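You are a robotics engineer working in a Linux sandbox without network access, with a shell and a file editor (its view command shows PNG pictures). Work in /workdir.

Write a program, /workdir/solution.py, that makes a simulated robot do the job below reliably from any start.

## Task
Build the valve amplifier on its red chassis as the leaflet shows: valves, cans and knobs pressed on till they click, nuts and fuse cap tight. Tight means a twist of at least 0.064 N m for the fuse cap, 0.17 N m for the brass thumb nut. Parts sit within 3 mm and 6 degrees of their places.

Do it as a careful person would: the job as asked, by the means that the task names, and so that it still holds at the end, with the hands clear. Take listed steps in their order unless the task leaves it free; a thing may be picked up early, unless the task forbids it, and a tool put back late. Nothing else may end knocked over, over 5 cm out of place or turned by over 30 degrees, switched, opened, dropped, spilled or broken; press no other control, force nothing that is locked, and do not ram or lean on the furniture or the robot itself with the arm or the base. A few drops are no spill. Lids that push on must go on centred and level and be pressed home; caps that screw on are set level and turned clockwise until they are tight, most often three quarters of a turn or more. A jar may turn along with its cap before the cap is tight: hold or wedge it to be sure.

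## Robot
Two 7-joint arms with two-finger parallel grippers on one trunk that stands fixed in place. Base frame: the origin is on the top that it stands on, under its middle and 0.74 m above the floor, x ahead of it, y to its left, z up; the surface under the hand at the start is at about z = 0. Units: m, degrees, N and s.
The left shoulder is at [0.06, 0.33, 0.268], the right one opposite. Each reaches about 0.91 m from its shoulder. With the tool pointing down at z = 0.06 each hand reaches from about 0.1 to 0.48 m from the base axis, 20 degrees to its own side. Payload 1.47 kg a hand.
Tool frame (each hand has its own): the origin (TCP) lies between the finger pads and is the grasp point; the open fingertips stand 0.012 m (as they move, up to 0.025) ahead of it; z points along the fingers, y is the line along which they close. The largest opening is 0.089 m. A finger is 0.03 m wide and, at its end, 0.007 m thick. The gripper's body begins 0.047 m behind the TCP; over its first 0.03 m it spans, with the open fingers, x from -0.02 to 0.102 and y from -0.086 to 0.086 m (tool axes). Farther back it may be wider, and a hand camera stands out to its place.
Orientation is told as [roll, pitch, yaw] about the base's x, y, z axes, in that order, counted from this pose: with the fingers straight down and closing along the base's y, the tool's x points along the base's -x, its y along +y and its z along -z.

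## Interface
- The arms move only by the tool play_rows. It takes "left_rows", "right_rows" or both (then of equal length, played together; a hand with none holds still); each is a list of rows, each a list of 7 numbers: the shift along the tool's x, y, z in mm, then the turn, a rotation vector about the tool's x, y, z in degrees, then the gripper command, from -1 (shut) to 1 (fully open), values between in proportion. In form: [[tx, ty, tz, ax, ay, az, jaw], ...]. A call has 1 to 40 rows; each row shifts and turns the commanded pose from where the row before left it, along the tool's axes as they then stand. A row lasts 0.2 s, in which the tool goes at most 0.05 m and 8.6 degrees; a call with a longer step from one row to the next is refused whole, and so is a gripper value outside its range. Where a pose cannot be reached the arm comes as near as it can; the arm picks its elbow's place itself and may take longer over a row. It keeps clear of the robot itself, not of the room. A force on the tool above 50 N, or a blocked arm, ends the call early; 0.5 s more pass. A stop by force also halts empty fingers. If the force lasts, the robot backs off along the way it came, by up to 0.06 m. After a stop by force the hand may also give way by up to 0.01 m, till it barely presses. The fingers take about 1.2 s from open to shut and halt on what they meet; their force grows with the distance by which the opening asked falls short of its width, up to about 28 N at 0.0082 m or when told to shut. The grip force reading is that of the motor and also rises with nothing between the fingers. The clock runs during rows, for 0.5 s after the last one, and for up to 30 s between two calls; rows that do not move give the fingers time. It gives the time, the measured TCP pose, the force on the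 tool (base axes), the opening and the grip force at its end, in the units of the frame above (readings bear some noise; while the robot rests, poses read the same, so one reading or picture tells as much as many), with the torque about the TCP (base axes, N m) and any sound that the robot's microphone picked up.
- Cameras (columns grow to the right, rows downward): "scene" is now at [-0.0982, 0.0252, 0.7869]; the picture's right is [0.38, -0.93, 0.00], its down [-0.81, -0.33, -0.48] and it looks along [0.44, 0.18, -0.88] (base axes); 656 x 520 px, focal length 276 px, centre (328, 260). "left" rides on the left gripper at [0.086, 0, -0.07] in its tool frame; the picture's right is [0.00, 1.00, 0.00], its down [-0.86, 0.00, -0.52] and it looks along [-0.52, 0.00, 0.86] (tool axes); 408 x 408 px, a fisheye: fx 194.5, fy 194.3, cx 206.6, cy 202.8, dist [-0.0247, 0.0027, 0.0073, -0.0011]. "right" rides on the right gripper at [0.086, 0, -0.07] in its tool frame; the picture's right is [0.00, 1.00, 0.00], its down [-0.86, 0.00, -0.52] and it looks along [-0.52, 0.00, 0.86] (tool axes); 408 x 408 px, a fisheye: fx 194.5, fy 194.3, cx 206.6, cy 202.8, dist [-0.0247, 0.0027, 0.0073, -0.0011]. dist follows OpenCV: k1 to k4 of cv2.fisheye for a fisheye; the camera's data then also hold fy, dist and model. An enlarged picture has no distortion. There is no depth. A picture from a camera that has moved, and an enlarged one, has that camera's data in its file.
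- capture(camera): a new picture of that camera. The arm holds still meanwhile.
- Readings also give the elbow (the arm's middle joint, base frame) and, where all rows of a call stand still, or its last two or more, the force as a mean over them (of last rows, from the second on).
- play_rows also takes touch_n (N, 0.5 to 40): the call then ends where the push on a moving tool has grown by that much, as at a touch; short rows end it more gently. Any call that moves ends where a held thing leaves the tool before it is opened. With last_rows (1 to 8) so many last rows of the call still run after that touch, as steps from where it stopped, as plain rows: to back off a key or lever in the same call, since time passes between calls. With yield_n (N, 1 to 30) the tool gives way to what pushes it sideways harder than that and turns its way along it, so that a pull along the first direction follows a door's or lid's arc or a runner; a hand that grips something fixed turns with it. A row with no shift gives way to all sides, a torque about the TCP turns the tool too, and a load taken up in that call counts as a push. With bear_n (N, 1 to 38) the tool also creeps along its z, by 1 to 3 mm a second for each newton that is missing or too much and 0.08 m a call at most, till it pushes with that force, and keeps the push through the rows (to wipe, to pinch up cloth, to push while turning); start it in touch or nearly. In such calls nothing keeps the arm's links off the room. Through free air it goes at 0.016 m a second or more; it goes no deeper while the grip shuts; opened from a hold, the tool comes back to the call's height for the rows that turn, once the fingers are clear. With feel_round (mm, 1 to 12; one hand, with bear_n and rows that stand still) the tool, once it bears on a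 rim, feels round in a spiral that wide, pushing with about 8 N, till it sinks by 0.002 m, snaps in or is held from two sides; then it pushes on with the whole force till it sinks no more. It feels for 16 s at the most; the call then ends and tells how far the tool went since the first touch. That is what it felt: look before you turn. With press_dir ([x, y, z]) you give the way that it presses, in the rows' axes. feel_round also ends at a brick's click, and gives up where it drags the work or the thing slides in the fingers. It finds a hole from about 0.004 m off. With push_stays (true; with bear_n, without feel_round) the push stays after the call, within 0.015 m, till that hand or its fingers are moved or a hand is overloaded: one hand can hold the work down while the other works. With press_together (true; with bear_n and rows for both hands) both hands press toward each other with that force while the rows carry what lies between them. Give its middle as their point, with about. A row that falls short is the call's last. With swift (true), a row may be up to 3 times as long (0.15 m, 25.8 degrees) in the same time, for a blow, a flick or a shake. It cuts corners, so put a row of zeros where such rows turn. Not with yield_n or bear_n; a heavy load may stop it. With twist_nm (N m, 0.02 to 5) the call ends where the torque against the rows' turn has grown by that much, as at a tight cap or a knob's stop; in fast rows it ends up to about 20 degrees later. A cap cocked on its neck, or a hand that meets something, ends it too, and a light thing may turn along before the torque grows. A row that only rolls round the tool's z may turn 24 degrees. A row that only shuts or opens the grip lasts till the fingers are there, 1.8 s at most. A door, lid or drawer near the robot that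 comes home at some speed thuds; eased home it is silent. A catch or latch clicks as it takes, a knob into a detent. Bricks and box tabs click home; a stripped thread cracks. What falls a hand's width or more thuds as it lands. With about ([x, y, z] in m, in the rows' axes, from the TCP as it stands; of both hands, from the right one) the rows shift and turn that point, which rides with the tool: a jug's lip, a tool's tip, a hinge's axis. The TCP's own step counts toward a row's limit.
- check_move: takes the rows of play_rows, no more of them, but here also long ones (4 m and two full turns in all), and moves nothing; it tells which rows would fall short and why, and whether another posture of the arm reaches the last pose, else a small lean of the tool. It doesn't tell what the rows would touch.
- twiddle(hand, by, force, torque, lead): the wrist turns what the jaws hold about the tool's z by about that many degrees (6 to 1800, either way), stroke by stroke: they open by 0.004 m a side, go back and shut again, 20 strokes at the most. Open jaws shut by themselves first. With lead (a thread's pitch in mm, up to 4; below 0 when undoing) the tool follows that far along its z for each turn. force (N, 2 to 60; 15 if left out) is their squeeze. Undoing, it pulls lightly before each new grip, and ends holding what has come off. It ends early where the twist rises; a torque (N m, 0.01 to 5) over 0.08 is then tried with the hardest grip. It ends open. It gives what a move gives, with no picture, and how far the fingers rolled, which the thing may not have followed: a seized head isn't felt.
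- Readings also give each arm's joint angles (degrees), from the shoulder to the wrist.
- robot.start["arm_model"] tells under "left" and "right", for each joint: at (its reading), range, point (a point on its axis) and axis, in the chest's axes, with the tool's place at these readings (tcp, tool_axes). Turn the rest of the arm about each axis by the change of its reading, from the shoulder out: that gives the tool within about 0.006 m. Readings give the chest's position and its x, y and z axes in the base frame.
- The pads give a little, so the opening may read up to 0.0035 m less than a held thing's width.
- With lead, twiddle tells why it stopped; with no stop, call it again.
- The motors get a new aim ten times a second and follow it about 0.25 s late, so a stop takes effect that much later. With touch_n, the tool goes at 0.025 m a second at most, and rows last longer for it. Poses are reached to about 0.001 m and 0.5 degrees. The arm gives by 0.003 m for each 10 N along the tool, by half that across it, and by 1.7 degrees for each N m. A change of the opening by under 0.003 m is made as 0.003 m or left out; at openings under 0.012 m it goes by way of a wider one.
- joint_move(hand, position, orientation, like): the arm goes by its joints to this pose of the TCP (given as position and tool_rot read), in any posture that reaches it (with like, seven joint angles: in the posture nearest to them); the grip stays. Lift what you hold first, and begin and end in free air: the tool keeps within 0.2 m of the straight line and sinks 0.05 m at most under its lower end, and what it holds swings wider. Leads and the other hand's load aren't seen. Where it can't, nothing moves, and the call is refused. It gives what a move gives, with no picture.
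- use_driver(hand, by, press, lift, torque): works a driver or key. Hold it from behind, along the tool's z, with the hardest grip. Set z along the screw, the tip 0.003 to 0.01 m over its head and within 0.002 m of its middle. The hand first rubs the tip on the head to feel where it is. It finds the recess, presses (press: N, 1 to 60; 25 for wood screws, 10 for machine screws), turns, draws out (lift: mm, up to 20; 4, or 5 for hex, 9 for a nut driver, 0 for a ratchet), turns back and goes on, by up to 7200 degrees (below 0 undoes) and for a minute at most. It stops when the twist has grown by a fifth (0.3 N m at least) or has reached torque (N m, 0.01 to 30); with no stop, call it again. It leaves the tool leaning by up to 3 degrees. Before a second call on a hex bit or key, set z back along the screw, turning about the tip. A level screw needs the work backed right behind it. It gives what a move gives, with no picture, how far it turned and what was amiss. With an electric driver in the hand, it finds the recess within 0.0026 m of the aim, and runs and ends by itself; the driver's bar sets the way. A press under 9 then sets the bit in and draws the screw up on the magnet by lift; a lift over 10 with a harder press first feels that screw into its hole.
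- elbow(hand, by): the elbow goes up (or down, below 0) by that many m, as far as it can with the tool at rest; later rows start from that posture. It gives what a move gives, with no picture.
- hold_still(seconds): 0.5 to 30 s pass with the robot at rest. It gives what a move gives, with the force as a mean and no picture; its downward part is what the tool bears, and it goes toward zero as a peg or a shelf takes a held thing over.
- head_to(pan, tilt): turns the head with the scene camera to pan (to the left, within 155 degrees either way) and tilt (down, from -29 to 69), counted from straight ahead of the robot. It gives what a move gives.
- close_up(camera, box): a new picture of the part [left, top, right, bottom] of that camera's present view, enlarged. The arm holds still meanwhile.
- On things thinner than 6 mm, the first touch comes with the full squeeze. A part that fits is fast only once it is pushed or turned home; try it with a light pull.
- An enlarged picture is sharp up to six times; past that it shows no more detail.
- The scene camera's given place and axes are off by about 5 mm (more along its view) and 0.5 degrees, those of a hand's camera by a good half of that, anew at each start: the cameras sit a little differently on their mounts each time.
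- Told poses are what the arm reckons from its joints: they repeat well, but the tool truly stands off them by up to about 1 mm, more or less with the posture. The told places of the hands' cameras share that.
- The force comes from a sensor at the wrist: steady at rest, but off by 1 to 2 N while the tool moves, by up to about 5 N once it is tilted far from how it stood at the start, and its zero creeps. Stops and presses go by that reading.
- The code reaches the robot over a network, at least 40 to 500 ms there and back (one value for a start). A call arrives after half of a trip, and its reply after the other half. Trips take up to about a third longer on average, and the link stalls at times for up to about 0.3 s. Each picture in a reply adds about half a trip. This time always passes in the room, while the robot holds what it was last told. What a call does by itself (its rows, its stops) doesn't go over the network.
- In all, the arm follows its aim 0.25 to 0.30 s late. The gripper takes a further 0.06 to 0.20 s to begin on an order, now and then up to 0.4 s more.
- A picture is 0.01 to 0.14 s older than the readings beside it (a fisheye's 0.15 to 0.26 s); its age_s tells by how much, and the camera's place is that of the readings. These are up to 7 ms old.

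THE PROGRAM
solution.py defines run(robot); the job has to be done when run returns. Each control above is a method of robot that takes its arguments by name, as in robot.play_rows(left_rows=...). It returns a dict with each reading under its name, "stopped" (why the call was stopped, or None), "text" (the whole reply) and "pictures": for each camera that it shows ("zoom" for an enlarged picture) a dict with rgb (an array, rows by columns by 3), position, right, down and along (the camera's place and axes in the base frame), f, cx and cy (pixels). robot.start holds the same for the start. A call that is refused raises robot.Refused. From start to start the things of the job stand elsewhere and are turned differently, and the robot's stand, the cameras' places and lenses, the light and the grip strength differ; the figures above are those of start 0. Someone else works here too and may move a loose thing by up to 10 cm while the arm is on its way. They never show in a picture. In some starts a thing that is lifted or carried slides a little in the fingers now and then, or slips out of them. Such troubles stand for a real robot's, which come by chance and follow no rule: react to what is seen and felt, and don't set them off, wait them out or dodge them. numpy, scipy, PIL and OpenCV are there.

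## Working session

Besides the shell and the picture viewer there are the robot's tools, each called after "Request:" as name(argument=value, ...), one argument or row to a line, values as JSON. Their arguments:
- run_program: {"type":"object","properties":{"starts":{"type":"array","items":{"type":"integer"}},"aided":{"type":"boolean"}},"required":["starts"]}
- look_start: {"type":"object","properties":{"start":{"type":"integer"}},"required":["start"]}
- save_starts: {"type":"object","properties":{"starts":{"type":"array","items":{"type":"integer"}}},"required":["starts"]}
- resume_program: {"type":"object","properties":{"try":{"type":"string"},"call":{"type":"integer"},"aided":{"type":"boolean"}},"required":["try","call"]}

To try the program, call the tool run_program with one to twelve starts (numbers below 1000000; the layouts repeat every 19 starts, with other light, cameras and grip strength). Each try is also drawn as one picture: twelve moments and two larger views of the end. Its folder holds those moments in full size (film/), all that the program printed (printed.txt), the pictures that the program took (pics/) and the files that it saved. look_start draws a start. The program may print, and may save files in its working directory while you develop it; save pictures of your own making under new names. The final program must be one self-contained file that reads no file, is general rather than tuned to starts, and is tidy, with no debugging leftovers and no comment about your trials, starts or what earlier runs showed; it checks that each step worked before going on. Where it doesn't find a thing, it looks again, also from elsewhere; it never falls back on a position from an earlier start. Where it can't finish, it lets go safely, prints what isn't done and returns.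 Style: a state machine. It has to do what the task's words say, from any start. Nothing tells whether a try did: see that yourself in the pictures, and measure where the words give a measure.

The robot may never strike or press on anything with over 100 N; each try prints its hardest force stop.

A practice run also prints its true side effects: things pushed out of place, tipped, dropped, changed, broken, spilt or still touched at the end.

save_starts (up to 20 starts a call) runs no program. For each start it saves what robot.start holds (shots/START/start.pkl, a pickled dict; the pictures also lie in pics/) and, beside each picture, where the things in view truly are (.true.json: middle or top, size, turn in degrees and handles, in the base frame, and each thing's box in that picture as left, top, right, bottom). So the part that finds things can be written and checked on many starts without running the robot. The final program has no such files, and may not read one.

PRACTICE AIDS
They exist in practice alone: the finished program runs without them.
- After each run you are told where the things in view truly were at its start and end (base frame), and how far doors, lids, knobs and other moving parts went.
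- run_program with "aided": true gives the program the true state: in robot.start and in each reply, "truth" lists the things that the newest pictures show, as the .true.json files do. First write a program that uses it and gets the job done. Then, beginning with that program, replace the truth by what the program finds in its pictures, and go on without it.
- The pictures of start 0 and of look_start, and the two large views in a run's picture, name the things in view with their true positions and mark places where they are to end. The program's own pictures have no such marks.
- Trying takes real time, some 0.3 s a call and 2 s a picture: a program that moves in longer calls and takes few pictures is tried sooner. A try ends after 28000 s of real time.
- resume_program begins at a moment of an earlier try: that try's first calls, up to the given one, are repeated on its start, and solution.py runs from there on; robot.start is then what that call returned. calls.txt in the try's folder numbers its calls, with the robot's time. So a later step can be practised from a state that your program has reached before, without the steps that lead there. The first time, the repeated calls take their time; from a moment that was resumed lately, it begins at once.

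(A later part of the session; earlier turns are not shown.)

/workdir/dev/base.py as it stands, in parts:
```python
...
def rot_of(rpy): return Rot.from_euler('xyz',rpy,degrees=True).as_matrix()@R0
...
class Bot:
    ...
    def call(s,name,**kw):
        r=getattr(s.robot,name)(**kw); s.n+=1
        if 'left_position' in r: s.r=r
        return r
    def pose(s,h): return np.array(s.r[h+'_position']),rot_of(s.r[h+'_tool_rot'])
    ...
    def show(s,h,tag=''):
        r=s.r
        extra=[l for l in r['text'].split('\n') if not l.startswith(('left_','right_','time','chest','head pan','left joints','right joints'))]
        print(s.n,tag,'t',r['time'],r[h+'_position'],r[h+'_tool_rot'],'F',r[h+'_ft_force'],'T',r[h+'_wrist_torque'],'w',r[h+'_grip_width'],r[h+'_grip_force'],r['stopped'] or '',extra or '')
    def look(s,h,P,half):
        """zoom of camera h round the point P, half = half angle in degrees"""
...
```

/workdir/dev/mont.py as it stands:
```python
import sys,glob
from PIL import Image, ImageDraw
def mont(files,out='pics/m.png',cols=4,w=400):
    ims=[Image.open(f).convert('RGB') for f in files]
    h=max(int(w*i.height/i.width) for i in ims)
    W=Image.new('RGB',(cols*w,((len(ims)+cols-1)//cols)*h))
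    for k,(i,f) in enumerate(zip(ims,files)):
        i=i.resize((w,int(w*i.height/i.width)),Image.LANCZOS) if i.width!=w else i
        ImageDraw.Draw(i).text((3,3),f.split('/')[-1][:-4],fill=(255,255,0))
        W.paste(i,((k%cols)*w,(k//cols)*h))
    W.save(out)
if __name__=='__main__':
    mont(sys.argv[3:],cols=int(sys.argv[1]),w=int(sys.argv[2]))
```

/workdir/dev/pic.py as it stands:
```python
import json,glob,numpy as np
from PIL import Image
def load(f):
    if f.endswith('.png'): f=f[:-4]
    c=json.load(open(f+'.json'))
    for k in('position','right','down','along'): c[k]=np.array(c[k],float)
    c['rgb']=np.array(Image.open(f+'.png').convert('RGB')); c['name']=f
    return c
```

Request:
run_program(
  starts=[5],
  aided=true,
)

```text
start 5: the program ran to its end; ended at 42 s after 35 calls; force stops 0; side effects: none; picture: runs/005_start5/film.png
truly, at the start (base frame, m): amplifier chassis middle [0.275, 0.225, 0.077], turned -90.0 degrees; fuse middle [0.23, 0.01, 0.025], turned -90.0 degrees; valve guard middle [0.375, -0.07, 0.02], turned -90.0 degrees; small valve middle [0.318, 0.461, 0.019], turned -171.0 degrees; screening can middle [0.284, 0.377, 0.014], turned -90.0 degrees; power valve middle [0.305, 0.01, 0.053], turned -90.0 degrees; small valve middle [0.399, 0.409, 0.02], turned -167.0 degrees; screening can middle [0.323, 0.581, 0.023], turned 68.0 degrees; power valve middle [0.305, -0.07, 0.053], turned -90.0 degrees; rectifier valve middle [0.293, -0.122, 0.024], turned 21.0 degrees; cream knob middle [0.221, 0.503, 0.019], turned -80.0 degrees; cream knob middle [0.179, 0.6, 0.014], turned -36.0 degrees; cream knob middle [0.234, 0.396, 0.019], turned 85.0 degrees; fuse cap middle [0.253, -0.073, 0.021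], turned -85.0 degrees; brass thumb nut middle [0.255, -0.199, 0.016], turned -16.0 degrees; brass thumb nut middle [0.079, -0.127, 0.007], turned 168.0 degrees
truly, at the end (base frame, m): amplifier chassis middle [0.275, 0.225, 0.077], turned -90.0 degrees; fuse middle [0.229, 0.009, 0.025], turned -90.0 degrees; valve guard middle [0.374, -0.07, 0.02], turned -90.0 degrees; small valve middle [0.318, 0.461, 0.019], turned -171.0 degrees; screening can middle [0.284, 0.377, 0.014], turned -90.0 degrees; power valve middle [0.27, 0.201, 0.088], turned -91.0 degrees; small valve middle [0.399, 0.409, 0.02], turned -167.0 degrees; screening can middle [0.323, 0.581, 0.023], turned 68.0 degrees; power valve middle [0.304, -0.071, 0.053], turned -90.0 degrees; rectifier valve middle [0.293, -0.123, 0.024], turned -34.0 degrees; cream knob middle [0.221, 0.503, 0.019], turned -80.0 degrees; cream knob middle [0.179, 0.6, 0.014], turned -36.0 degrees; cream knob middle [0.234, 0.396, 0.019], turned 85.0 degrees; fuse cap middle [0.259, -0.076, 0.02], turned -14.0 degrees; brass thumb nut middle [0.255, -0.2, 0.016], turned -16.0 degrees; brass thumb nut middle [0.079, -0.127, 0.007], turned 168.0 degrees
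 0.0101, 0.0906] [0.1, 0.1, -89.8] F [0.3, 0.4, 0.6] T [-0.06, -0.02, 0.01] w 0.0296 27.2  
13  t 23.9 [0.305, 0.0108, 0.25] [0.0, -0.2, -90.2] F [-0.3, 0.6, -0.1] T [-0.09, -0.03, 0.0] w 0.0296 28.2  
15  t 25.8 [0.2692, 0.1999, 0.2499] [0.0, 0.1, -89.8] F [0.2, 0.3, -0.2] T [-0.04, 0.02, 0.01] w 0.0296 27.6  
16  t 26.9 [0.2688, 0.1999, 0.1399] [-0.1, -0.2, -90.3] F [0.2, 0.7, -0.5] T [-0.12, 0.03, 0.0] w 0.0296 27.8  
18 dn t 27.8 [0.2689, 0.1993, 0.1385] [-0.2, -0.2, -90.3] F [0.1, 0.4, -0.2] T [-0.07, 0.01, 0.0] w 0.0296 27.6  
19 dn t 29.4 [0.269, 0.1996, 0.1366] [-0.2, -0.2, -90.3] F [0.0, 0.4, 2.4] T [-0.15, 0.04, 0.02] w 0.0296 28.1  
20 dn t 30.2 [0.2696, 0.2004, 0.1353] [0.1, 0.2, -90.3] F [2.1, 2.7, 1.5] T [0.22, -0.11, 0.01] w 0.0296 28.1  
21 dn t 31.0 [0.2697, 0.2002, 0.1344] [0.1, 0.2, -90.3] F [1.0, 2.4, 3.9] T [0.06, -0.03, 0.01] w 0.0296 28.3  
22 dn t 31.8 [0.2698, 0.2006, 0.1334] [0.0, 0.2, -90.3] F [0.6, 1.3, 6.5] T [-0.03, -0.02, 0.01] w 0.0296 28.5  
23 dn t 32.6 [0.2698, 0.2007, 0.1317] [0.0, 0.1, -90.3] F [0.6, 0.8, 6.5] T [-0.05, 0.01, 0.02] w 0.0296 28.3  
24 dn t 33.4 [0.2698, 0.2008, 0.1313] [0.0, 0.1, -90.3] F [0.2, -0.3, 9.0] T [-0.11, 0.04, 0.01] w 0.0296 27.9  
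25 dn t 34.2 [0.2696, 0.2008, 0.1307] [0.1, 0.0, -90.3] F [-0.3, -1.0, 11.0] T [-0.22, 0.02, 0.01] w 0.0296 28.1  
26 dn t 35.0 [0.2694, 0.2008, 0.1303] [0.2, 0.0, -90.4] F [0.0, -1.7, 13.5] T [-0.26, 0.0, 0.01] w 0.0296 27.5  
27 dn t 35.7 [0.2698, 0.2018, 0.1296] [0.1, 0.0, -90.3] F [-1.3, -2.4, 16.6] T [-0.32, 0.02, 0.01] w 0.0296 27.7  
28 dn t 36.5 [0.2697, 0.2018, 0.1293] [0.2, 0.1, -90.3] F [-0.9, -2.3, 18.1] T [-0.29, 0.02, 0.01] w 0.0296 27.7  
29 dn t 37.3 [0.2698, 0.202, 0.1253] [0.2, 0.4, -90.3] F [-0.1, -1.1, 15.1] T [-0.12, 0.07, 0.01] w 0.0296 28.1  ['heard: snap']
30 dn t 38.1 [0.2699, 0.2021, 0.1253] [0.1, 0.3, -90.3] F [-0.9, -3.9, 18.9] T [-0.17, 0.11, 0.01] w 0.0296 27.6  
31 dn t 38.9 [0.2699, 0.2021, 0.1253] [0.1, 0.3, -90.3] F [-1.6, -6.1, 22.7] T [-0.22, 0.12, 0.02] w 0.0296 28.3  
   truth [([0.275, 0.225, 0.077], -90.0, 0), ([0.27, 0.202, 0.088], -91.0, 1), ([0.304, -0.071, 0.053], -90.0, 0)]
33  t 40.6 [0.2698, 0.2018, 0.1253] [0.1, 0.3, -90.3] F [0.1, 0.5, 0.2] T [-0.07, 0.0, 0.01] w 0.0459 0.1  
34  t 41.9 [0.2678, 0.1979, 0.2363] [-0.1, -0.4, -89.9] F [-0.1, 0.5, 0.1] T [-0.07, -0.03, 0.0] w 0.0459 0.2  
   truth [([0.275, 0.225, 0.077], -90.0, 0), ([0.27, 0.201, 0.088], -91.0, 1), ([0.304, -0.071, 0.053], -90.0, 0)]
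100.36822962760925
```

```bash
cd /workdir; cat $(ls -d runs/* | tail -1)/printed.txt | head -16
```

```text
2  t 4.8 [0.2002, -0.0601, 0.1998] [0.1, 0.0, -90.1] F [0.1, 0.0, 0.1] T [-0.01, 0.02, 0.0] w 0.03 0.2  
3  t 6.2 [0.1293, -0.0601, 0.041] [0.1, -0.2, -90.0] F [-0.4, 0.0, 0.0] T [-0.01, -0.05, 0.01] w 0.03 0.1  
4 table t 10.3 [0.1296, -0.06, 0.0249] [0.1, 0.1, -90.0] F [0.0, 0.3, 0.2] T [-0.05, 0.0, 0.0] w 0.03 0.0 stopped in row 17 (right hand): the force on the tool changed by as much as was asked; the commanded pose now lies on the row's line, as far along as the tool got ["stopped in row 17 (right hand): the force on the tool changed by as much as was asked; the commanded pose now lies on the row's line, as far along as the tool got"]
5  t 11.1 [0.1301, -0.06, 0.0501] [0.0, 0.3, -89.9] F [0.4, 0.1, 0.0] T [-0.01, 0.05, 0.01] w 0.03 0.0  
6  t 12.1 [0.1908, -0.0194, 0.0444] [-0.1, -0.3, -89.8] F [0.1, 0.7, 0.4] T [-0.1, -0.01, 0.01] w 0.03 0.1  
7 mat t 15.3 [0.1901, -0.0202, 0.034] [0.0, -0.2, -89.8] F [0.2, 0.4, 0.7] T [-0.1, 0.04, 0.0] w 0.03 0.0 stopped in row 13 (right hand): the force on the tool changed by as much as was asked; the commanded pose now lies on the row's line, as far along as the tool got ["stopped in row 13 (right hand): the force on the tool changed by as much as was asked; the commanded pose now lies on the row's line, as far along as the tool got"]
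8  t 16.5 [0.1901, -0.0199, 0.1502] [-0.1, 0.2, -90.3] F [0.2, 0.2, 0.1] T [-0.04, 0.04, 0.01] w 0.0459 0.1  
9  t 18.5 [0.3046, 0.01, 0.1494] [-0.2, 0.0, -90.3] F [0.0, 0.4, 0.1] T [-0.06, 0.0, 0.01] w 0.0459 0.2  
10  t 20.3 [0.3061, 0.0096, 0.0918] [0.1, 0.0, -89.8] F [-0.2, 0.6, 0.1] T [-0.1, -0.04, 0.0] w 0.0459 0.1  
11  t 21.1 [0.3055, 0.0106, 0.0905] [0.1, 0.0, -89.8] F [-0.1, 0.5, 0.6] T [-0.08, -0.02, 0.0] w 0.0459 0.0  
12 grip t 22.4 [0.3048, 0.0101, 0.0906] [0.1, 0.1, -89.8] F [0.3, 0.4, 0.6] T [-0.06, -0.02, 0.01] w 0.0296 27.2  
13  t 23.9 [0.305, 0.0108, 0.25] [0.0, -0.2, -90.2] F [-0.3, 0.6, -0.1] T [-0.09, -0.03, 0.0] w 0.0296 28.2  
15  t 25.8 [0.2692, 0.1999, 0.2499] [0.0, 0.1, -89.8] F [0.2, 0.3, -0.2] T [-0.04, 0.02, 0.01] w 0.0296 27.6  
16  t 26.9 [0.2688, 0.1999, 0.1399] [-0.1, -0.2, -90.3] F [0.2, 0.7, -0.5] T [-0.12, 0.03, 0.0] w 0.0296 27.8  
18 dn t 27.8 [0.2689, 0.1993, 0.1385] [-0.2, -0.2, -90.3] F [0.1, 0.4, -0.2] T [-0.07, 0.01, 0.0] w 0.0296 27.6  
19 dn t 29.4 [0.269, 0.1996, 0.1366] [-0.2, -0.2, -90.3] F [0.0, 0.4, 2.4] T [-0.15, 0.04, 0.02] w 0.0296 28.1  
```

```bash
cd /workdir
cat > dev/e3.py <<'EOF'
def both(b,L,Rr,swift=False):
    k=3 if swift else 1
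    n=max(len(b.rows(h,np.array(t[0]),t[1],None,0.045*k,8*k)) for h,t in(('left',L),('right',Rr)))
    rows={}
    for h,t in(('left',L),('right',Rr)):
        p0,Ra=b.pose(h); rv=Rot.from_matrix(Ra.T@t[1]).as_rotvec(); Rk=Ra; dR=Rot.from_rotvec(rv/n).as_matrix(); o=[]
        for i in range(n):
            o.append([*map(float,Rk.T@(np.array(t[0])-p0)/n*1000),*map(float,np.degrees(rv/n)),1.0]); Rk=Rk@dR
        rows[h+'_rows']=o
    b.call('play_rows',swift=swift,**rows)
def tile(b,h,x0,x1,y0,y1,z=0.01):
    p,R=b.pose(h); U=[]
    for P in([x0,y0,z],[x0,y1,z],[x1,y0,z],[x1,y1,z]):
        d=R.T@(np.array(P)-p)-np.array([0.086,0,-0.07])
        x,y,zz=d[1],d@[-0.8553,0,-0.5181],d@[-0.5181,0,0.8553]
        th=np.arctan2(np.hypot(x,y),zz); k=194.5*th*(1-0.0247*th**2+0.0027*th**4+0.0073*th**6)/max(np.hypot(x,y),1e-9)
        U.append([206.6+k*x,202.8+k*y])
    U=np.array(U); lo,hi=np.clip(U.min(0),0,408),np.clip(U.max(0),0,408)
    b.call('close_up',camera=h,box=[*map(float,lo),*map(float,hi)])
def run(robot):
    b=Bot(robot); t0=time.time(); Y=lambda a:rot_of([0,0,a])
    both(b,([0.356,0.57,0.31],Y(0)),([0.316,-0.16,0.31],Y(0)))
    b.call('capture',camera='scene')
    b.scene=robot.start['pictures']['scene']; b.look('scene',[0.28,0.22,0.05],13)
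    for v in range(2):
        for x0,x1 in((0.04,0.24),(0.22,0.42)):
            for y0,y1 in((-0.32,-0.09),(-0.11,0.12)): tile(b,'right',x0,x1,y0,y1)
        for x0,x1 in((0.08,0.28),(0.26,0.46)):
            for y0,y1 in((0.28,0.50),(0.48,0.70)): tile(b,'left',x0,x1,y0,y1)
        if v==0: both(b,([0.356,0.41,0.31],Y(0)),([0.336,0.0,0.31],Y(0)))
    both(b,([0.3,0.6,0.31],Y(30)),([0.366,0.22,0.26],Y(0))); b.look('right',[0.28,0.22,0.05],22)
    both(b,([0.3,0.6,0.31],Y(30)),([0.28,0.2,0.26],Y(-90)),True); b.show('right'); b.look('right',[0.28,0.22,0.05],22)
    both(b,([0.3,0.6,0.31],Y(30)),([0.26,0.2,0.26],Y(-179)),True); b.show('right'); b.look('right',[0.28,0.22,0.05],22)
    print(time.time()-t0)
EOF
cat dev/base.py dev/e3.py > solution.py
```

```text
(no output)
```

Request:
run_program(
  starts=[0,2,3,5,8,10],
)

```text
start 0: the program ran to its end; ended at 12 s after 26 calls; force stops 0; side effects: none; picture: runs/006_start0/film.png
truly, at the start (base frame, m): amplifier chassis middle [0.291, 0.206, 0.077], turned -159.0 degrees; fuse middle [0.23, 0.01, 0.025], turned -90.0 degrees; valve guard middle [0.375, -0.07, 0.02], turned -90.0 degrees; small valve middle [0.444, 0.349, 0.011], turned 147.0 degrees; screening can middle [0.346, 0.51, 0.023], turned 131.0 degrees; power valve middle [0.305, 0.01, 0.053], turned -90.0 degrees; small valve middle [0.336, 0.412, 0.019], turned -166.0 degrees; screening can middle [0.181, 0.501, 0.021], turned 79.0 degrees; power valve middle [0.305, -0.07, 0.053], turned -90.0 degrees; rectifier valve middle [0.306, -0.185, 0.024], turned -13.0 degrees; cream knob middle [0.262, 0.649, 0.01], turned -92.0 degrees; cream knob middle [0.213, 0.371, 0.011], turned 170.0 degrees; cream knob middle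 [0.415, 0.51, 0.019], turned 90.0 degrees; fuse cap middle [0.255, -0.06, 0.021], turned 71.0 degrees; brass thumb nut middle [0.181, -0.152, 0.009], turned -4.0 degrees; brass thumb nut middle [0.198, -0.094, 0.016], turned 178.0 degrees
truly, at the end (base frame, m): amplifier chassis middle [0.291, 0.206, 0.077], turned -159.0 degrees; fuse middle [0.23, 0.01, 0.025], turned -90.0 degrees; valve guard middle [0.375, -0.07, 0.02], turned -90.0 degrees; small valve middle [0.444, 0.349, 0.011], turned 147.0 degrees; screening can middle [0.346, 0.51, 0.023], turned 131.0 degrees; power valve middle [0.305, 0.01, 0.053], turned -90.0 degrees; small valve middle [0.336, 0.412, 0.019], turned -166.0 degrees; screening can middle [0.181, 0.501, 0.021], turned 79.0 degrees; power valve middle [0.305, -0.07, 0.053], turned -90.0 degrees; rectifier valve middle [0.306, -0.185, 0.024], turned -13.0 degrees; cream knob middle [0.262, 0.649, 0.01], turned -92.0 degrees; cream knob middle [0.213, 0.371, 0.011], turned 170.0 degrees; cream knob middle [0.415, 0.51, 0.019], turned 90.0 degrees; fuse cap middle [0.255, -0.06, 0.021], turned 71.0 degrees; brass thumb nut middle [0.181, -0.152, 0.009], turned -4.0 degrees; brass thumb nut middle [0.198, -0.094, 0.016], turned 178.0 degrees
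23  t 9.9 [0.2802, 0.1992, 0.2593] [0.0, 0.1, -89.6] F [0.0, 0.2, -0.2] T [-0.04, 0.01, 0.0] w 0.0887 0.0  
25  t 11.4 [0.2597, 0.2, 0.2601] [0.2, 0.0, -179.2] F [0.2, -0.1, -0.3] T [0.0, 0.05, 0.0] w 0.0887 0.0  
31.898247241973877

start 2: the program ran to its end; ended at 22 s after 26 calls; force stops 0; side effects: none; picture: runs/006_start2/film.png
truly, at the start (base frame, m): amplifier chassis middle [0.297, 0.196, 0.077], turned -3.0 degrees; fuse middle [0.23, 0.01, 0.025], turned -90.0 degrees; valve guard middle [0.375, -0.07, 0.02], turned -90.0 degrees; small valve middle [0.244, 0.458, 0.02], turned -94.0 degrees; screening can middle [0.31, 0.537, 0.023], turned 128.0 degrees; power valve middle [0.179, -0.063, 0.021], turned -147.0 degrees; small valve middle [0.285, 0.585, 0.02], turned 80.0 degrees; screening can middle [0.358, 0.486, 0.023], turned 160.0 degrees; power valve middle [0.284, -0.181, 0.024], turned -63.0 degrees; rectifier valve middle [0.32, -0.024, 0.024], turned -138.0 degrees; cream knob middle [0.367, 0.554, 0.019], turned 64.0 degrees; cream knob middle [0.242, 0.517, 0.019], turned -41.0 degrees; cream knob middle [0.343, 0.436, 0.019], turned 69.0 degrees; fuse cap middle [0.2, -0.162, 0.021], turned -110.0 degrees; brass thumb nut middle [0.255, -0.085, 0.016], turned -102.0 degrees; brass thumb nut middle [0.321, -0.108, 0.016], turned -124.0 degrees
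truly, at the end (base frame, m): amplifier chassis middle [0.297, 0.196, 0.077], turned -3.0 degrees; fuse middle [0.23, 0.01, 0.025], turned -90.0 degrees; valve guard middle [0.375, -0.07, 0.02], turned -90.0 degrees; small valve middle [0.244, 0.458, 0.02], turned -94.0 degrees; screening can middle [0.31, 0.537, 0.023], turned 128.0 degrees; power valve middle [0.179, -0.063, 0.021], turned -147.0 degrees; small valve middle [0.285, 0.585, 0.02], turned 80.0 degrees; screening can middle [0.358, 0.486, 0.023], turned 160.0 degrees; power valve middle [0.284, -0.181, 0.024], turned -63.0 degrees; rectifier valve middle [0.32, -0.024, 0.024], turned -138.0 degrees; cream knob middle [0.367, 0.554, 0.019], turned 64.0 degrees; cream knob middle [0.242, 0.517, 0.019], turned -41.0 degrees; cream knob middle [0.343, 0.436, 0.019], turned 69.0 degrees; fuse cap middle [0.2, -0.162, 0.021], turned -110.0 degrees; brass thumb nut middle [0.255, -0.085, 0.016], turned -102.0 degrees; brass thumb nut middle [0.321, -0.108, 0.016], turned -124.0 degrees
23  t 19.5 [0.2805, 0.2008, 0.2597] [-0.1, 0.1, -89.8] F [0.0, -0.1, 0.0] T [0.02, 0.0, 0.0] w 0.0887 0.1  
25  t 21.7 [0.2601, 0.1999, 0.2611] [-0.1, 0.1, -179.2] F [0.3, 0.1, 0.2] T [-0.03, 0.05, 0.0] w 0.0887 0.1  
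46.55342984199524

start 3: the program ran to its end; ended at 16 s after 26 calls; force stops 0; side effects: none; picture: runs/006_start3/film.png
truly, at the start (base frame, m): amplifier chassis middle [0.275, 0.225, 0.077], turned -90.0 degrees; fuse middle [0.23, 0.01, 0.025], turned -90.0 degrees; valve guard middle [0.375, -0.07, 0.02], turned -90.0 degrees; small valve middle [0.328, 0.406, 0.02], turned -43.0 degrees; screening can middle [0.419, 0.437, 0.023], turned -12.0 degrees; power valve middle [0.305, 0.01, 0.053], turned -90.0 degrees; small valve middle [0.352, 0.529, 0.02], turned 172.0 degrees; screening can middle [0.385, 0.357, 0.014], turned 38.0 degrees; power valve middle [0.26, -0.216, 0.021], turned -109.0 degrees; rectifier valve middle [0.314, -0.212, 0.02], turned -111.0 degrees; cream knob middle [0.27, 0.5, 0.019], turned -177.0 degrees; cream knob middle [0.272, 0.43, 0.019], turned 144.0 degrees; cream knob middle [0.249, 0.557, 0.019], turned 139.0 degrees; fuse cap middle [0.21, -0.185, 0.021], turned -84.0 degrees; brass thumb nut middle [0.273, -0.117, 0.016], turned 144.0 degrees; brass thumb nut middle [0.181, -0.118, 0.009], turned -114.0 degrees
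truly, at the end (base frame, m): amplifier chassis middle [0.275, 0.225, 0.077], turned -90.0 degrees; fuse middle [0.23, 0.01, 0.025], turned -90.0 degrees; valve guard middle [0.375, -0.07, 0.02], turned -90.0 degrees; small valve middle [0.328, 0.406, 0.02], turned -43.0 degrees; screening can middle [0.419, 0.437, 0.023], turned -12.0 degrees; power valve middle [0.305, 0.01, 0.053], turned -90.0 degrees; small valve middle [0.352, 0.529, 0.02], turned 172.0 degrees; screening can middle [0.385, 0.357, 0.014], turned 38.0 degrees; power valve middle [0.26, -0.216, 0.021], turned -109.0 degrees; rectifier valve middle [0.314, -0.212, 0.02], turned -111.0 degrees; cream knob middle [0.27, 0.5, 0.019], turned -177.0 degrees; cream knob middle [0.272, 0.43, 0.019], turned 144.0 degrees; cream knob middle [0.249, 0.557, 0.019], turned 139.0 degrees; fuse cap middle [0.21, -0.185, 0.021], turned -84.0 degrees; brass thumb nut middle [0.273, -0.117, 0.016], turned 144.0 degrees; brass thumb nut middle [0.181, -0.118, 0.009], turned -114.0 degrees
23  t 13.7 [0.2801, 0.201, 0.2598] [-0.2, 0.1, -90.0] F [0.1, 0.1, 0.1] T [0.0, 0.01, 0.01] w 0.0889 0.1  
25  t 15.6 [0.2596, 0.2003, 0.2598] [0.0, 0.0, -179.1] F [0.3, -0.1, 0.1] T [0.03, 0.05, 0.0] w 0.0889 0.0  
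48.247809410095215

start 5: the program ran to its end; ended at 12 s after 26 calls; force stops 0; side effects: none; picture: runs/006_start5/film.png
truly, at the start (base frame, m): amplifier chassis middle [0.275, 0.225, 0.077], turned -90.0 degrees; fuse middle [0.23, 0.01, 0.025], turned -90.0 degrees; valve guard middle [0.375, -0.07, 0.02], turned -90.0 degrees; small valve middle [0.318, 0.461, 0.019], turned -171.0 degrees; screening can middle [0.284, 0.377, 0.014], turned -90.0 degrees; power valve middle [0.305, 0.01, 0.053], turned -90.0 degrees; small valve middle [0.399, 0.409, 0.02], turned -167.0 degrees; screening can middle [0.323, 0.581, 0.023], turned 68.0 degrees; power valve middle [0.305, -0.07, 0.053], turned -90.0 degrees; rectifier valve middle [0.293, -0.122, 0.024], turned 21.0 degrees; cream knob middle [0.221, 0.503, 0.019], turned -80.0 degrees; cream knob middle [0.179, 0.6, 0.014], turned -36.0 degrees; cream knob middle [0.234, 0.396, 0.019], turned 85.0 degrees; fuse cap middle [0.253, -0.073, 0.021], turned -85.0 degrees; brass thumb nut middle [0.255, -0.199, 0.016], turned -16.0 degrees; brass thumb nut middle [0.079, -0.127, 0.007], turned 168.0 degrees
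truly, at the end (base frame, m): amplifier chassis middle [0.275, 0.225, 0.077], turned -90.0 degrees; fuse middle [0.23, 0.01, 0.025], turned -90.0 degrees; valve guard middle [0.375, -0.07, 0.02], turned -90.0 degrees; small valve middle [0.318, 0.461, 0.019], turned -171.0 degrees; screening can middle [0.284, 0.377, 0.014], turned -90.0 degrees; power valve middle [0.305, 0.01, 0.053], turned -90.0 degrees; small valve middle [0.399, 0.409, 0.02], turned -167.0 degrees; screening can middle [0.323, 0.581, 0.023], turned 68.0 degrees; power valve middle [0.305, -0.07, 0.053], turned -90.0 degrees; rectifier valve middle [0.293, -0.122, 0.024], turned 21.0 degrees; cream knob middle [0.221, 0.503, 0.019], turned -80.0 degrees; cream knob middle [0.179, 0.6, 0.014], turned -36.0 degrees; cream knob middle [0.234, 0.396, 0.019], turned 85.0 degrees; fuse cap middle [0.253, -0.073, 0.021], turned -85.0 degrees; brass thumb nut middle [0.255, -0.199, 0.016], turned -16.0 degrees; brass thumb nut middle [0.079, -0.127, 0.007], turned 168.0 degrees
23  t 10.4 [0.28, 0.2004, 0.2596] [-0.1, -0.1, -90.0] F [0.1, 0.1, 0.1] T [-0.02, 0.01, 0.0] w 0.0888 0.1  
25  t 11.9 [0.2601, 0.201, 0.2598] [-0.1, 0.1, -179.2] F [-0.1, 0.2, -0.1] T [-0.03, -0.01, 0.01] w 0.0888 0.1  
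34.24306273460388

start 8: the program ran to its end; ended at 23 s after 26 calls; force stops 0; side effects: none; picture: runs/006_start8/film.png
truly, at the start (base frame, m): amplifier chassis middle [0.311, 0.188, 0.077], turned 174.0 degrees; fuse middle [0.23, 0.01, 0.025], turned -90.0 degrees; valve guard middle [0.375, -0.07, 0.02], turned -90.0 degrees; small valve middle [0.332, 0.318, 0.011], turned -94.0 degrees; screening can middle [0.322, 0.563, 0.023], turned 2.0 degrees; power valve middle [0.322, 0.044, 0.024], turned 28.0 degrees; small valve middle [0.357, 0.34, 0.011], turned 52.0 degrees; screening can middle [0.374, 0.569, 0.023], turned 162.0 degrees; power valve middle [0.307, -0.109, 0.025], turned 68.0 degrees; rectifier valve middle [0.21, -0.268, 0.015], turned -154.0 degrees; cream knob middle [0.249, 0.532, 0.019], turned 150.0 degrees; cream knob middle [0.196, 0.479, 0.019], turned 24.0 degrees; cream knob middle [0.303, 0.612, 0.014], turned -109.0 degrees; fuse cap middle [0.235, -0.098, 0.02], turned -42.0 degrees; brass thumb nut middle [0.208, -0.16, 0.016], turned -130.0 degrees; brass thumb nut middle [0.178, -0.061, 0.01], turned 30.0 degrees
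truly, at the end (base frame, m): amplifier chassis middle [0.311, 0.188, 0.077], turned 174.0 degrees; fuse middle [0.23, 0.01, 0.025], turned -90.0 degrees; valve guard middle [0.375, -0.07, 0.02], turned -90.0 degrees; small valve middle [0.332, 0.318, 0.011], turned -94.0 degrees; screening can middle [0.322, 0.563, 0.023], turned 2.0 degrees; power valve middle [0.322, 0.044, 0.024], turned 28.0 degrees; small valve middle [0.357, 0.34, 0.011], turned 52.0 degrees; screening can middle [0.374, 0.569, 0.023], turned 162.0 degrees; power valve middle [0.307, -0.109, 0.025], turned 68.0 degrees; rectifier valve middle [0.21, -0.268, 0.015], turned -154.0 degrees; cream knob middle [0.249, 0.532, 0.019], turned 150.0 degrees; cream knob middle [0.196, 0.479, 0.019], turned 24.0 degrees; cream knob middle [0.303, 0.612, 0.014], turned -109.0 degrees; fuse cap middle [0.235, -0.098, 0.02], turned -42.0 degrees; brass thumb nut middle [0.208, -0.16, 0.016], turned -130.0 degrees; brass thumb nut middle [0.178, -0.061, 0.01], turned 30.0 degrees
23  t 19.9 [0.2797, 0.2007, 0.2596] [0.0, 0.1, -89.8] F [0.1, 0.4, 0.0] T [-0.07, 0.02, 0.01] w 0.0887 0.1  
25  t 22.1 [0.2611, 0.2004, 0.2598] [0.2, 0.1, -179.4] F [0.7, 0.7, 0.4] T [-0.09, 0.09, 0.01] w 0.0887 0.0  
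60.014925479888916

start 10: the program ran to its end; ended at 21 s after 26 calls; force stops 0; side effects: none; picture: runs/006_start10/film.png
truly, at the start (base frame, m): amplifier chassis middle [0.29, 0.231, 0.077], turned -147.0 degrees; fuse middle [0.23, 0.01, 0.025], turned -90.0 degrees; valve guard middle [0.375, -0.07, 0.02], turned -90.0 degrees; small valve middle [0.338, 0.464, 0.02], turned 93.0 degrees; screening can middle [0.337, 0.552, 0.023], turned 47.0 degrees; power valve middle [0.305, 0.01, 0.053], turned -90.0 degrees; small valve middle [0.296, 0.461, 0.019], turned 30.0 degrees; screening can middle [0.363, 0.41, 0.023], turned -174.0 degrees; power valve middle [0.284, -0.094, 0.024], turned 51.0 degrees; rectifier valve middle [0.144, -0.038, 0.015], turned -62.0 degrees; cream knob middle [0.147, 0.535, 0.01], turned 135.0 degrees; cream knob middle [0.386, 0.466, 0.019], turned 139.0 degrees; cream knob middle [0.205, 0.571, 0.019], turned -149.0 degrees; fuse cap middle [0.347, -0.248, 0.011], turned 97.0 degrees; brass thumb nut middle [0.22, -0.2, 0.016], turned -179.0 degrees; brass thumb nut middle [0.28, -0.211, 0.011], turned -112.0 degrees
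truly, at the end (base frame, m): amplifier chassis middle [0.29, 0.231, 0.077], turned -147.0 degrees; valve guard middle [0.375, -0.07, 0.02], turned -90.0 degrees; small valve middle [0.338, 0.464, 0.02], turned 93.0 degrees; screening can middle [0.337, 0.552, 0.023], turned 47.0 degrees; power valve middle [0.305, 0.01, 0.053], turned -90.0 degrees; small valve middle [0.296, 0.461, 0.019], turned 30.0 degrees; screening can middle [0.363, 0.41, 0.023], turned -174.0 degrees; power valve middle [0.284, -0.094, 0.024], turned 51.0 degrees; rectifier valve middle [0.144, -0.038, 0.015], turned -62.0 degrees; cream knob middle [0.147, 0.535, 0.01], turned 135.0 degrees; cream knob middle [0.386, 0.466, 0.019], turned 139.0 degrees; cream knob middle [0.205, 0.571, 0.019], turned -149.0 degrees; fuse cap middle [0.347, -0.248, 0.011], turned 97.0 degrees; brass thumb nut middle [0.22, -0.2, 0.016], turned -179.0 degrees; brass thumb nut middle [0.28, -0.211, 0.011], turned -112.0 degrees; small valve board middle [0.3, 0.495, 0.009], turned -90.0 degrees
23  t 18.4 [0.2798, 0.2008, 0.2597] [-0.3, -0.1, -90.1] F [0.0, 0.1, 0.0] T [-0.02, 0.01, -0.01] w 0.0888 0.0  
25  t 20.4 [0.2597, 0.2002, 0.2607] [-0.1, 0.2, -179.0] F [0.4, -0.2, 0.0] T [0.03, 0.06, -0.01] w 0.0888 0.1  
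42.57096838951111
```

```bash
cd /workdir; ls -ld --time-style=full-iso runs/* | tail -6; tail -qn1 runs/*/printed.txt | tail -6
```

```text
drwxr-xr-x 4 agent agent 4096 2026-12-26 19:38:23.109534164 +0000 runs/006_start0
drwxr-xr-x 4 agent agent 4096 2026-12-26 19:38:29.017534447 +0000 runs/006_start10
drwxr-xr-x 4 agent agent 4096 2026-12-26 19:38:38.797534914 +0000 runs/006_start2
drwxr-xr-x 4 agent agent 4096 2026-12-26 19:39:28.961537312 +0000 runs/006_start3
drwxr-xr-x 4 agent agent 4096 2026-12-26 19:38:24.409534226 +0000 runs/006_start5
drwxr-xr-x 4 agent agent 4096 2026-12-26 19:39:35.797537639 +0000 runs/006_start8
31.898247241973877
42.57096838951111
46.55342984199524
48.247809410095215
34.24306273460388
60.014925479888916
```

```bash
cd /workdir; cat >> dev/pic.py <<'EOF'
import cv2
def proj(c,X):
    d=np.asarray(X)-c['position']; z=d@c['along']
    return np.stack([c['cx']+c['f']*(d@c['right'])/z-.5,c['cy']+c['f']*(d@c['down'])/z-.5],-1)
def rect(cs,x0,x1,y0,y1,z=0.01,res=0.0006):
    """top view: rows = -x, cols = -y"""
    xs=np.arange(x1,x0,-res); ys=np.arange(y1,y0,-res)
    X=np.stack(np.broadcast_arrays(xs[:,None],ys[None,:],z),-1)
    out=np.zeros(X.shape[:2]+(3,),np.uint8); best=np.zeros(X.shape[:2])
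    for c in cs:
        uv=proj(c,X).astype(np.float32); H,W=c['rgb'].shape[:2]
        m=np.minimum(np.minimum(uv[...,0],W-1-uv[...,0]),np.minimum(uv[...,1],H-1-uv[...,1]))
        im=cv2.remap(c['rgb'],uv[...,0],uv[...,1],cv2.INTER_CUBIC); s=m>best
        out[s]=im[s]; best[s]=m[s]
    return out
def zooms(run): return [load(f) for f in sorted(glob.glob(f'runs/{run}/pics/*zoom.png'))]
EOF
python3 - <<'EOF'
import sys; sys.path.insert(0,'dev')
from pic import *
rows=[]
for s in (8,10):
    Z=zooms(f'006_start{s}'); print([round(z['f']) for z in Z])
    rows.append(np.hstack([rect(Z[5:9],0.06,0.46,0.27,0.70),rect(Z[1:5],0.06,0.46,-0.32,0.12)]))
Image.fromarray(np.vstack(rows)).save('pics/m.png')
EOF
```

```text
[1126, 320, 205, 546, 496, 211, 351, 506, 576, 218, 338, 446, 534, 351, 211, 577, 506, 304, 407, 402]
[1126, 318, 204, 546, 498, 211, 354, 505, 577, 218, 335, 444, 532, 350, 211, 574, 502, 304, 406, 401]
```

View /workdir/pics/m.png

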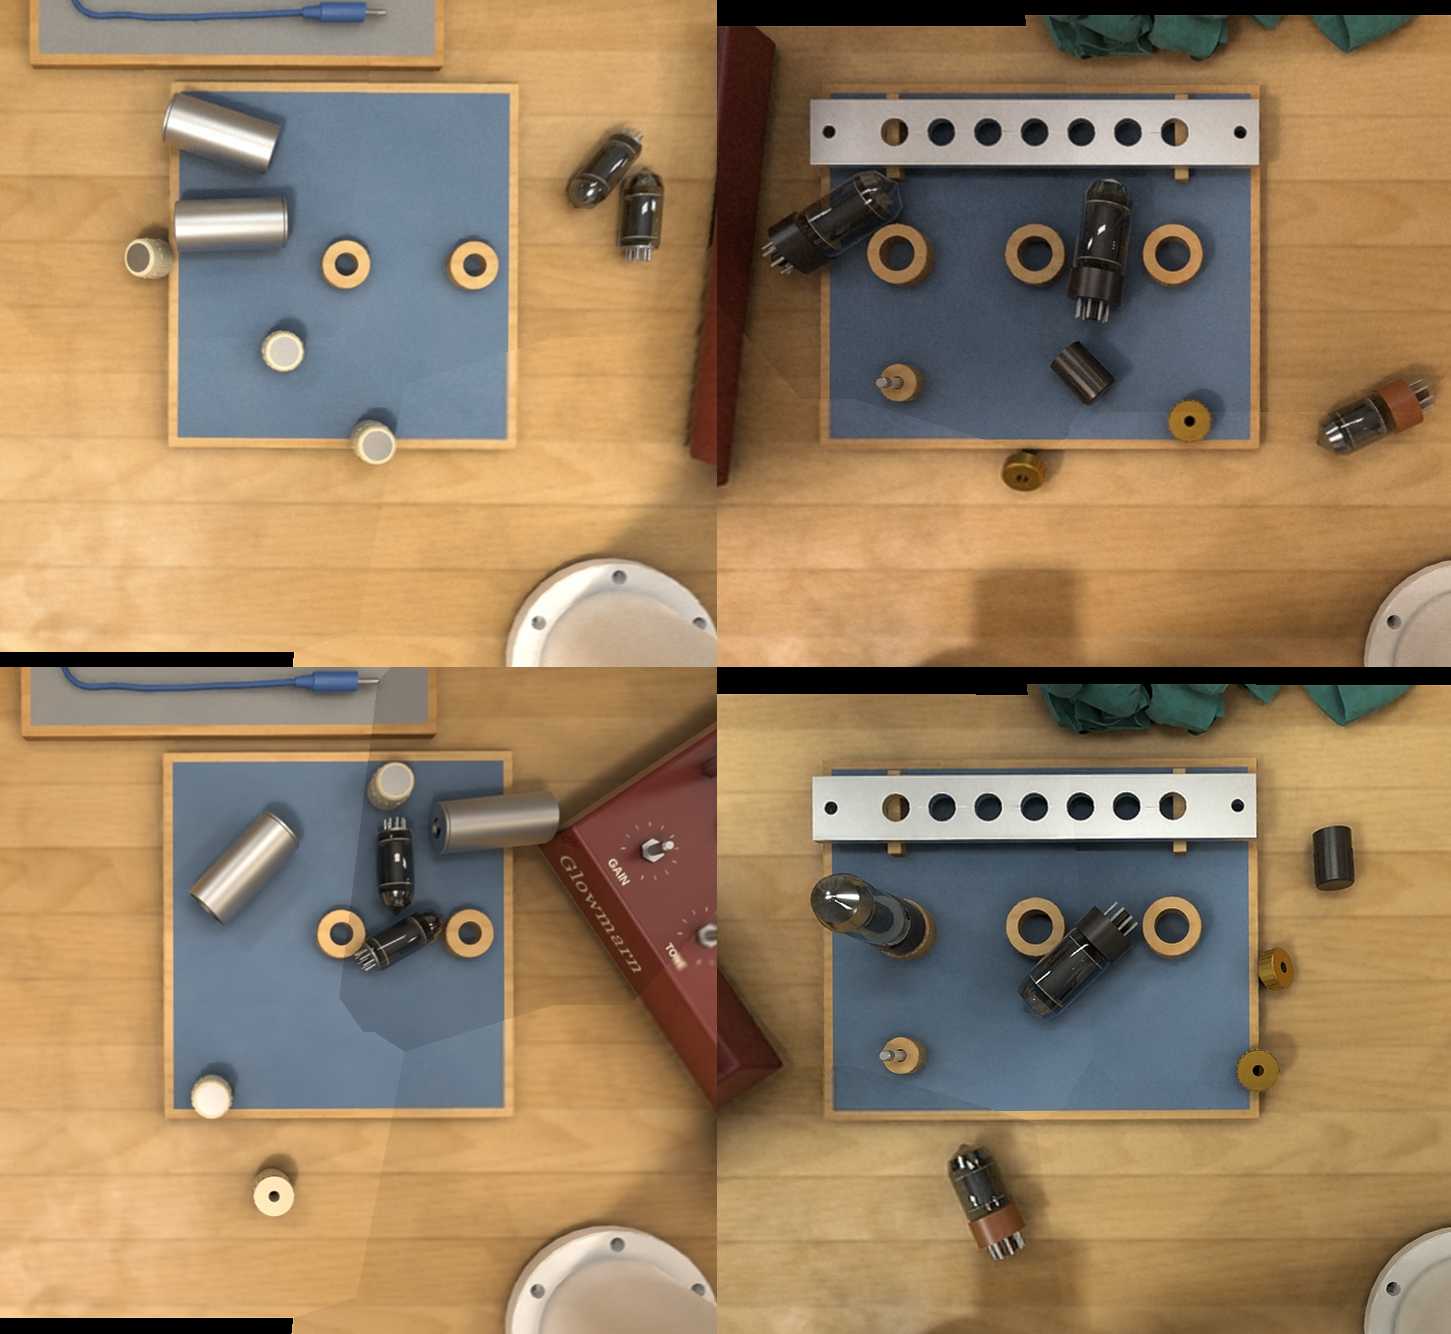

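```bash
cd /workdir; python3 - <<'EOF'
import sys; sys.path.insert(0,'dev')
from pic import *
Z=zooms(f'006_start5')
im=np.hstack([rect(Z[13:17],0.06,0.46,0.32,0.66,z=0.02,res=0.0005),rect(Z[1:5],0.06,0.46,-0.26,0.06,z=0.02,res=0.0005)])
Image.fromarray(im).save('pics/m.png')
EOF
```

```text
(no output)
```

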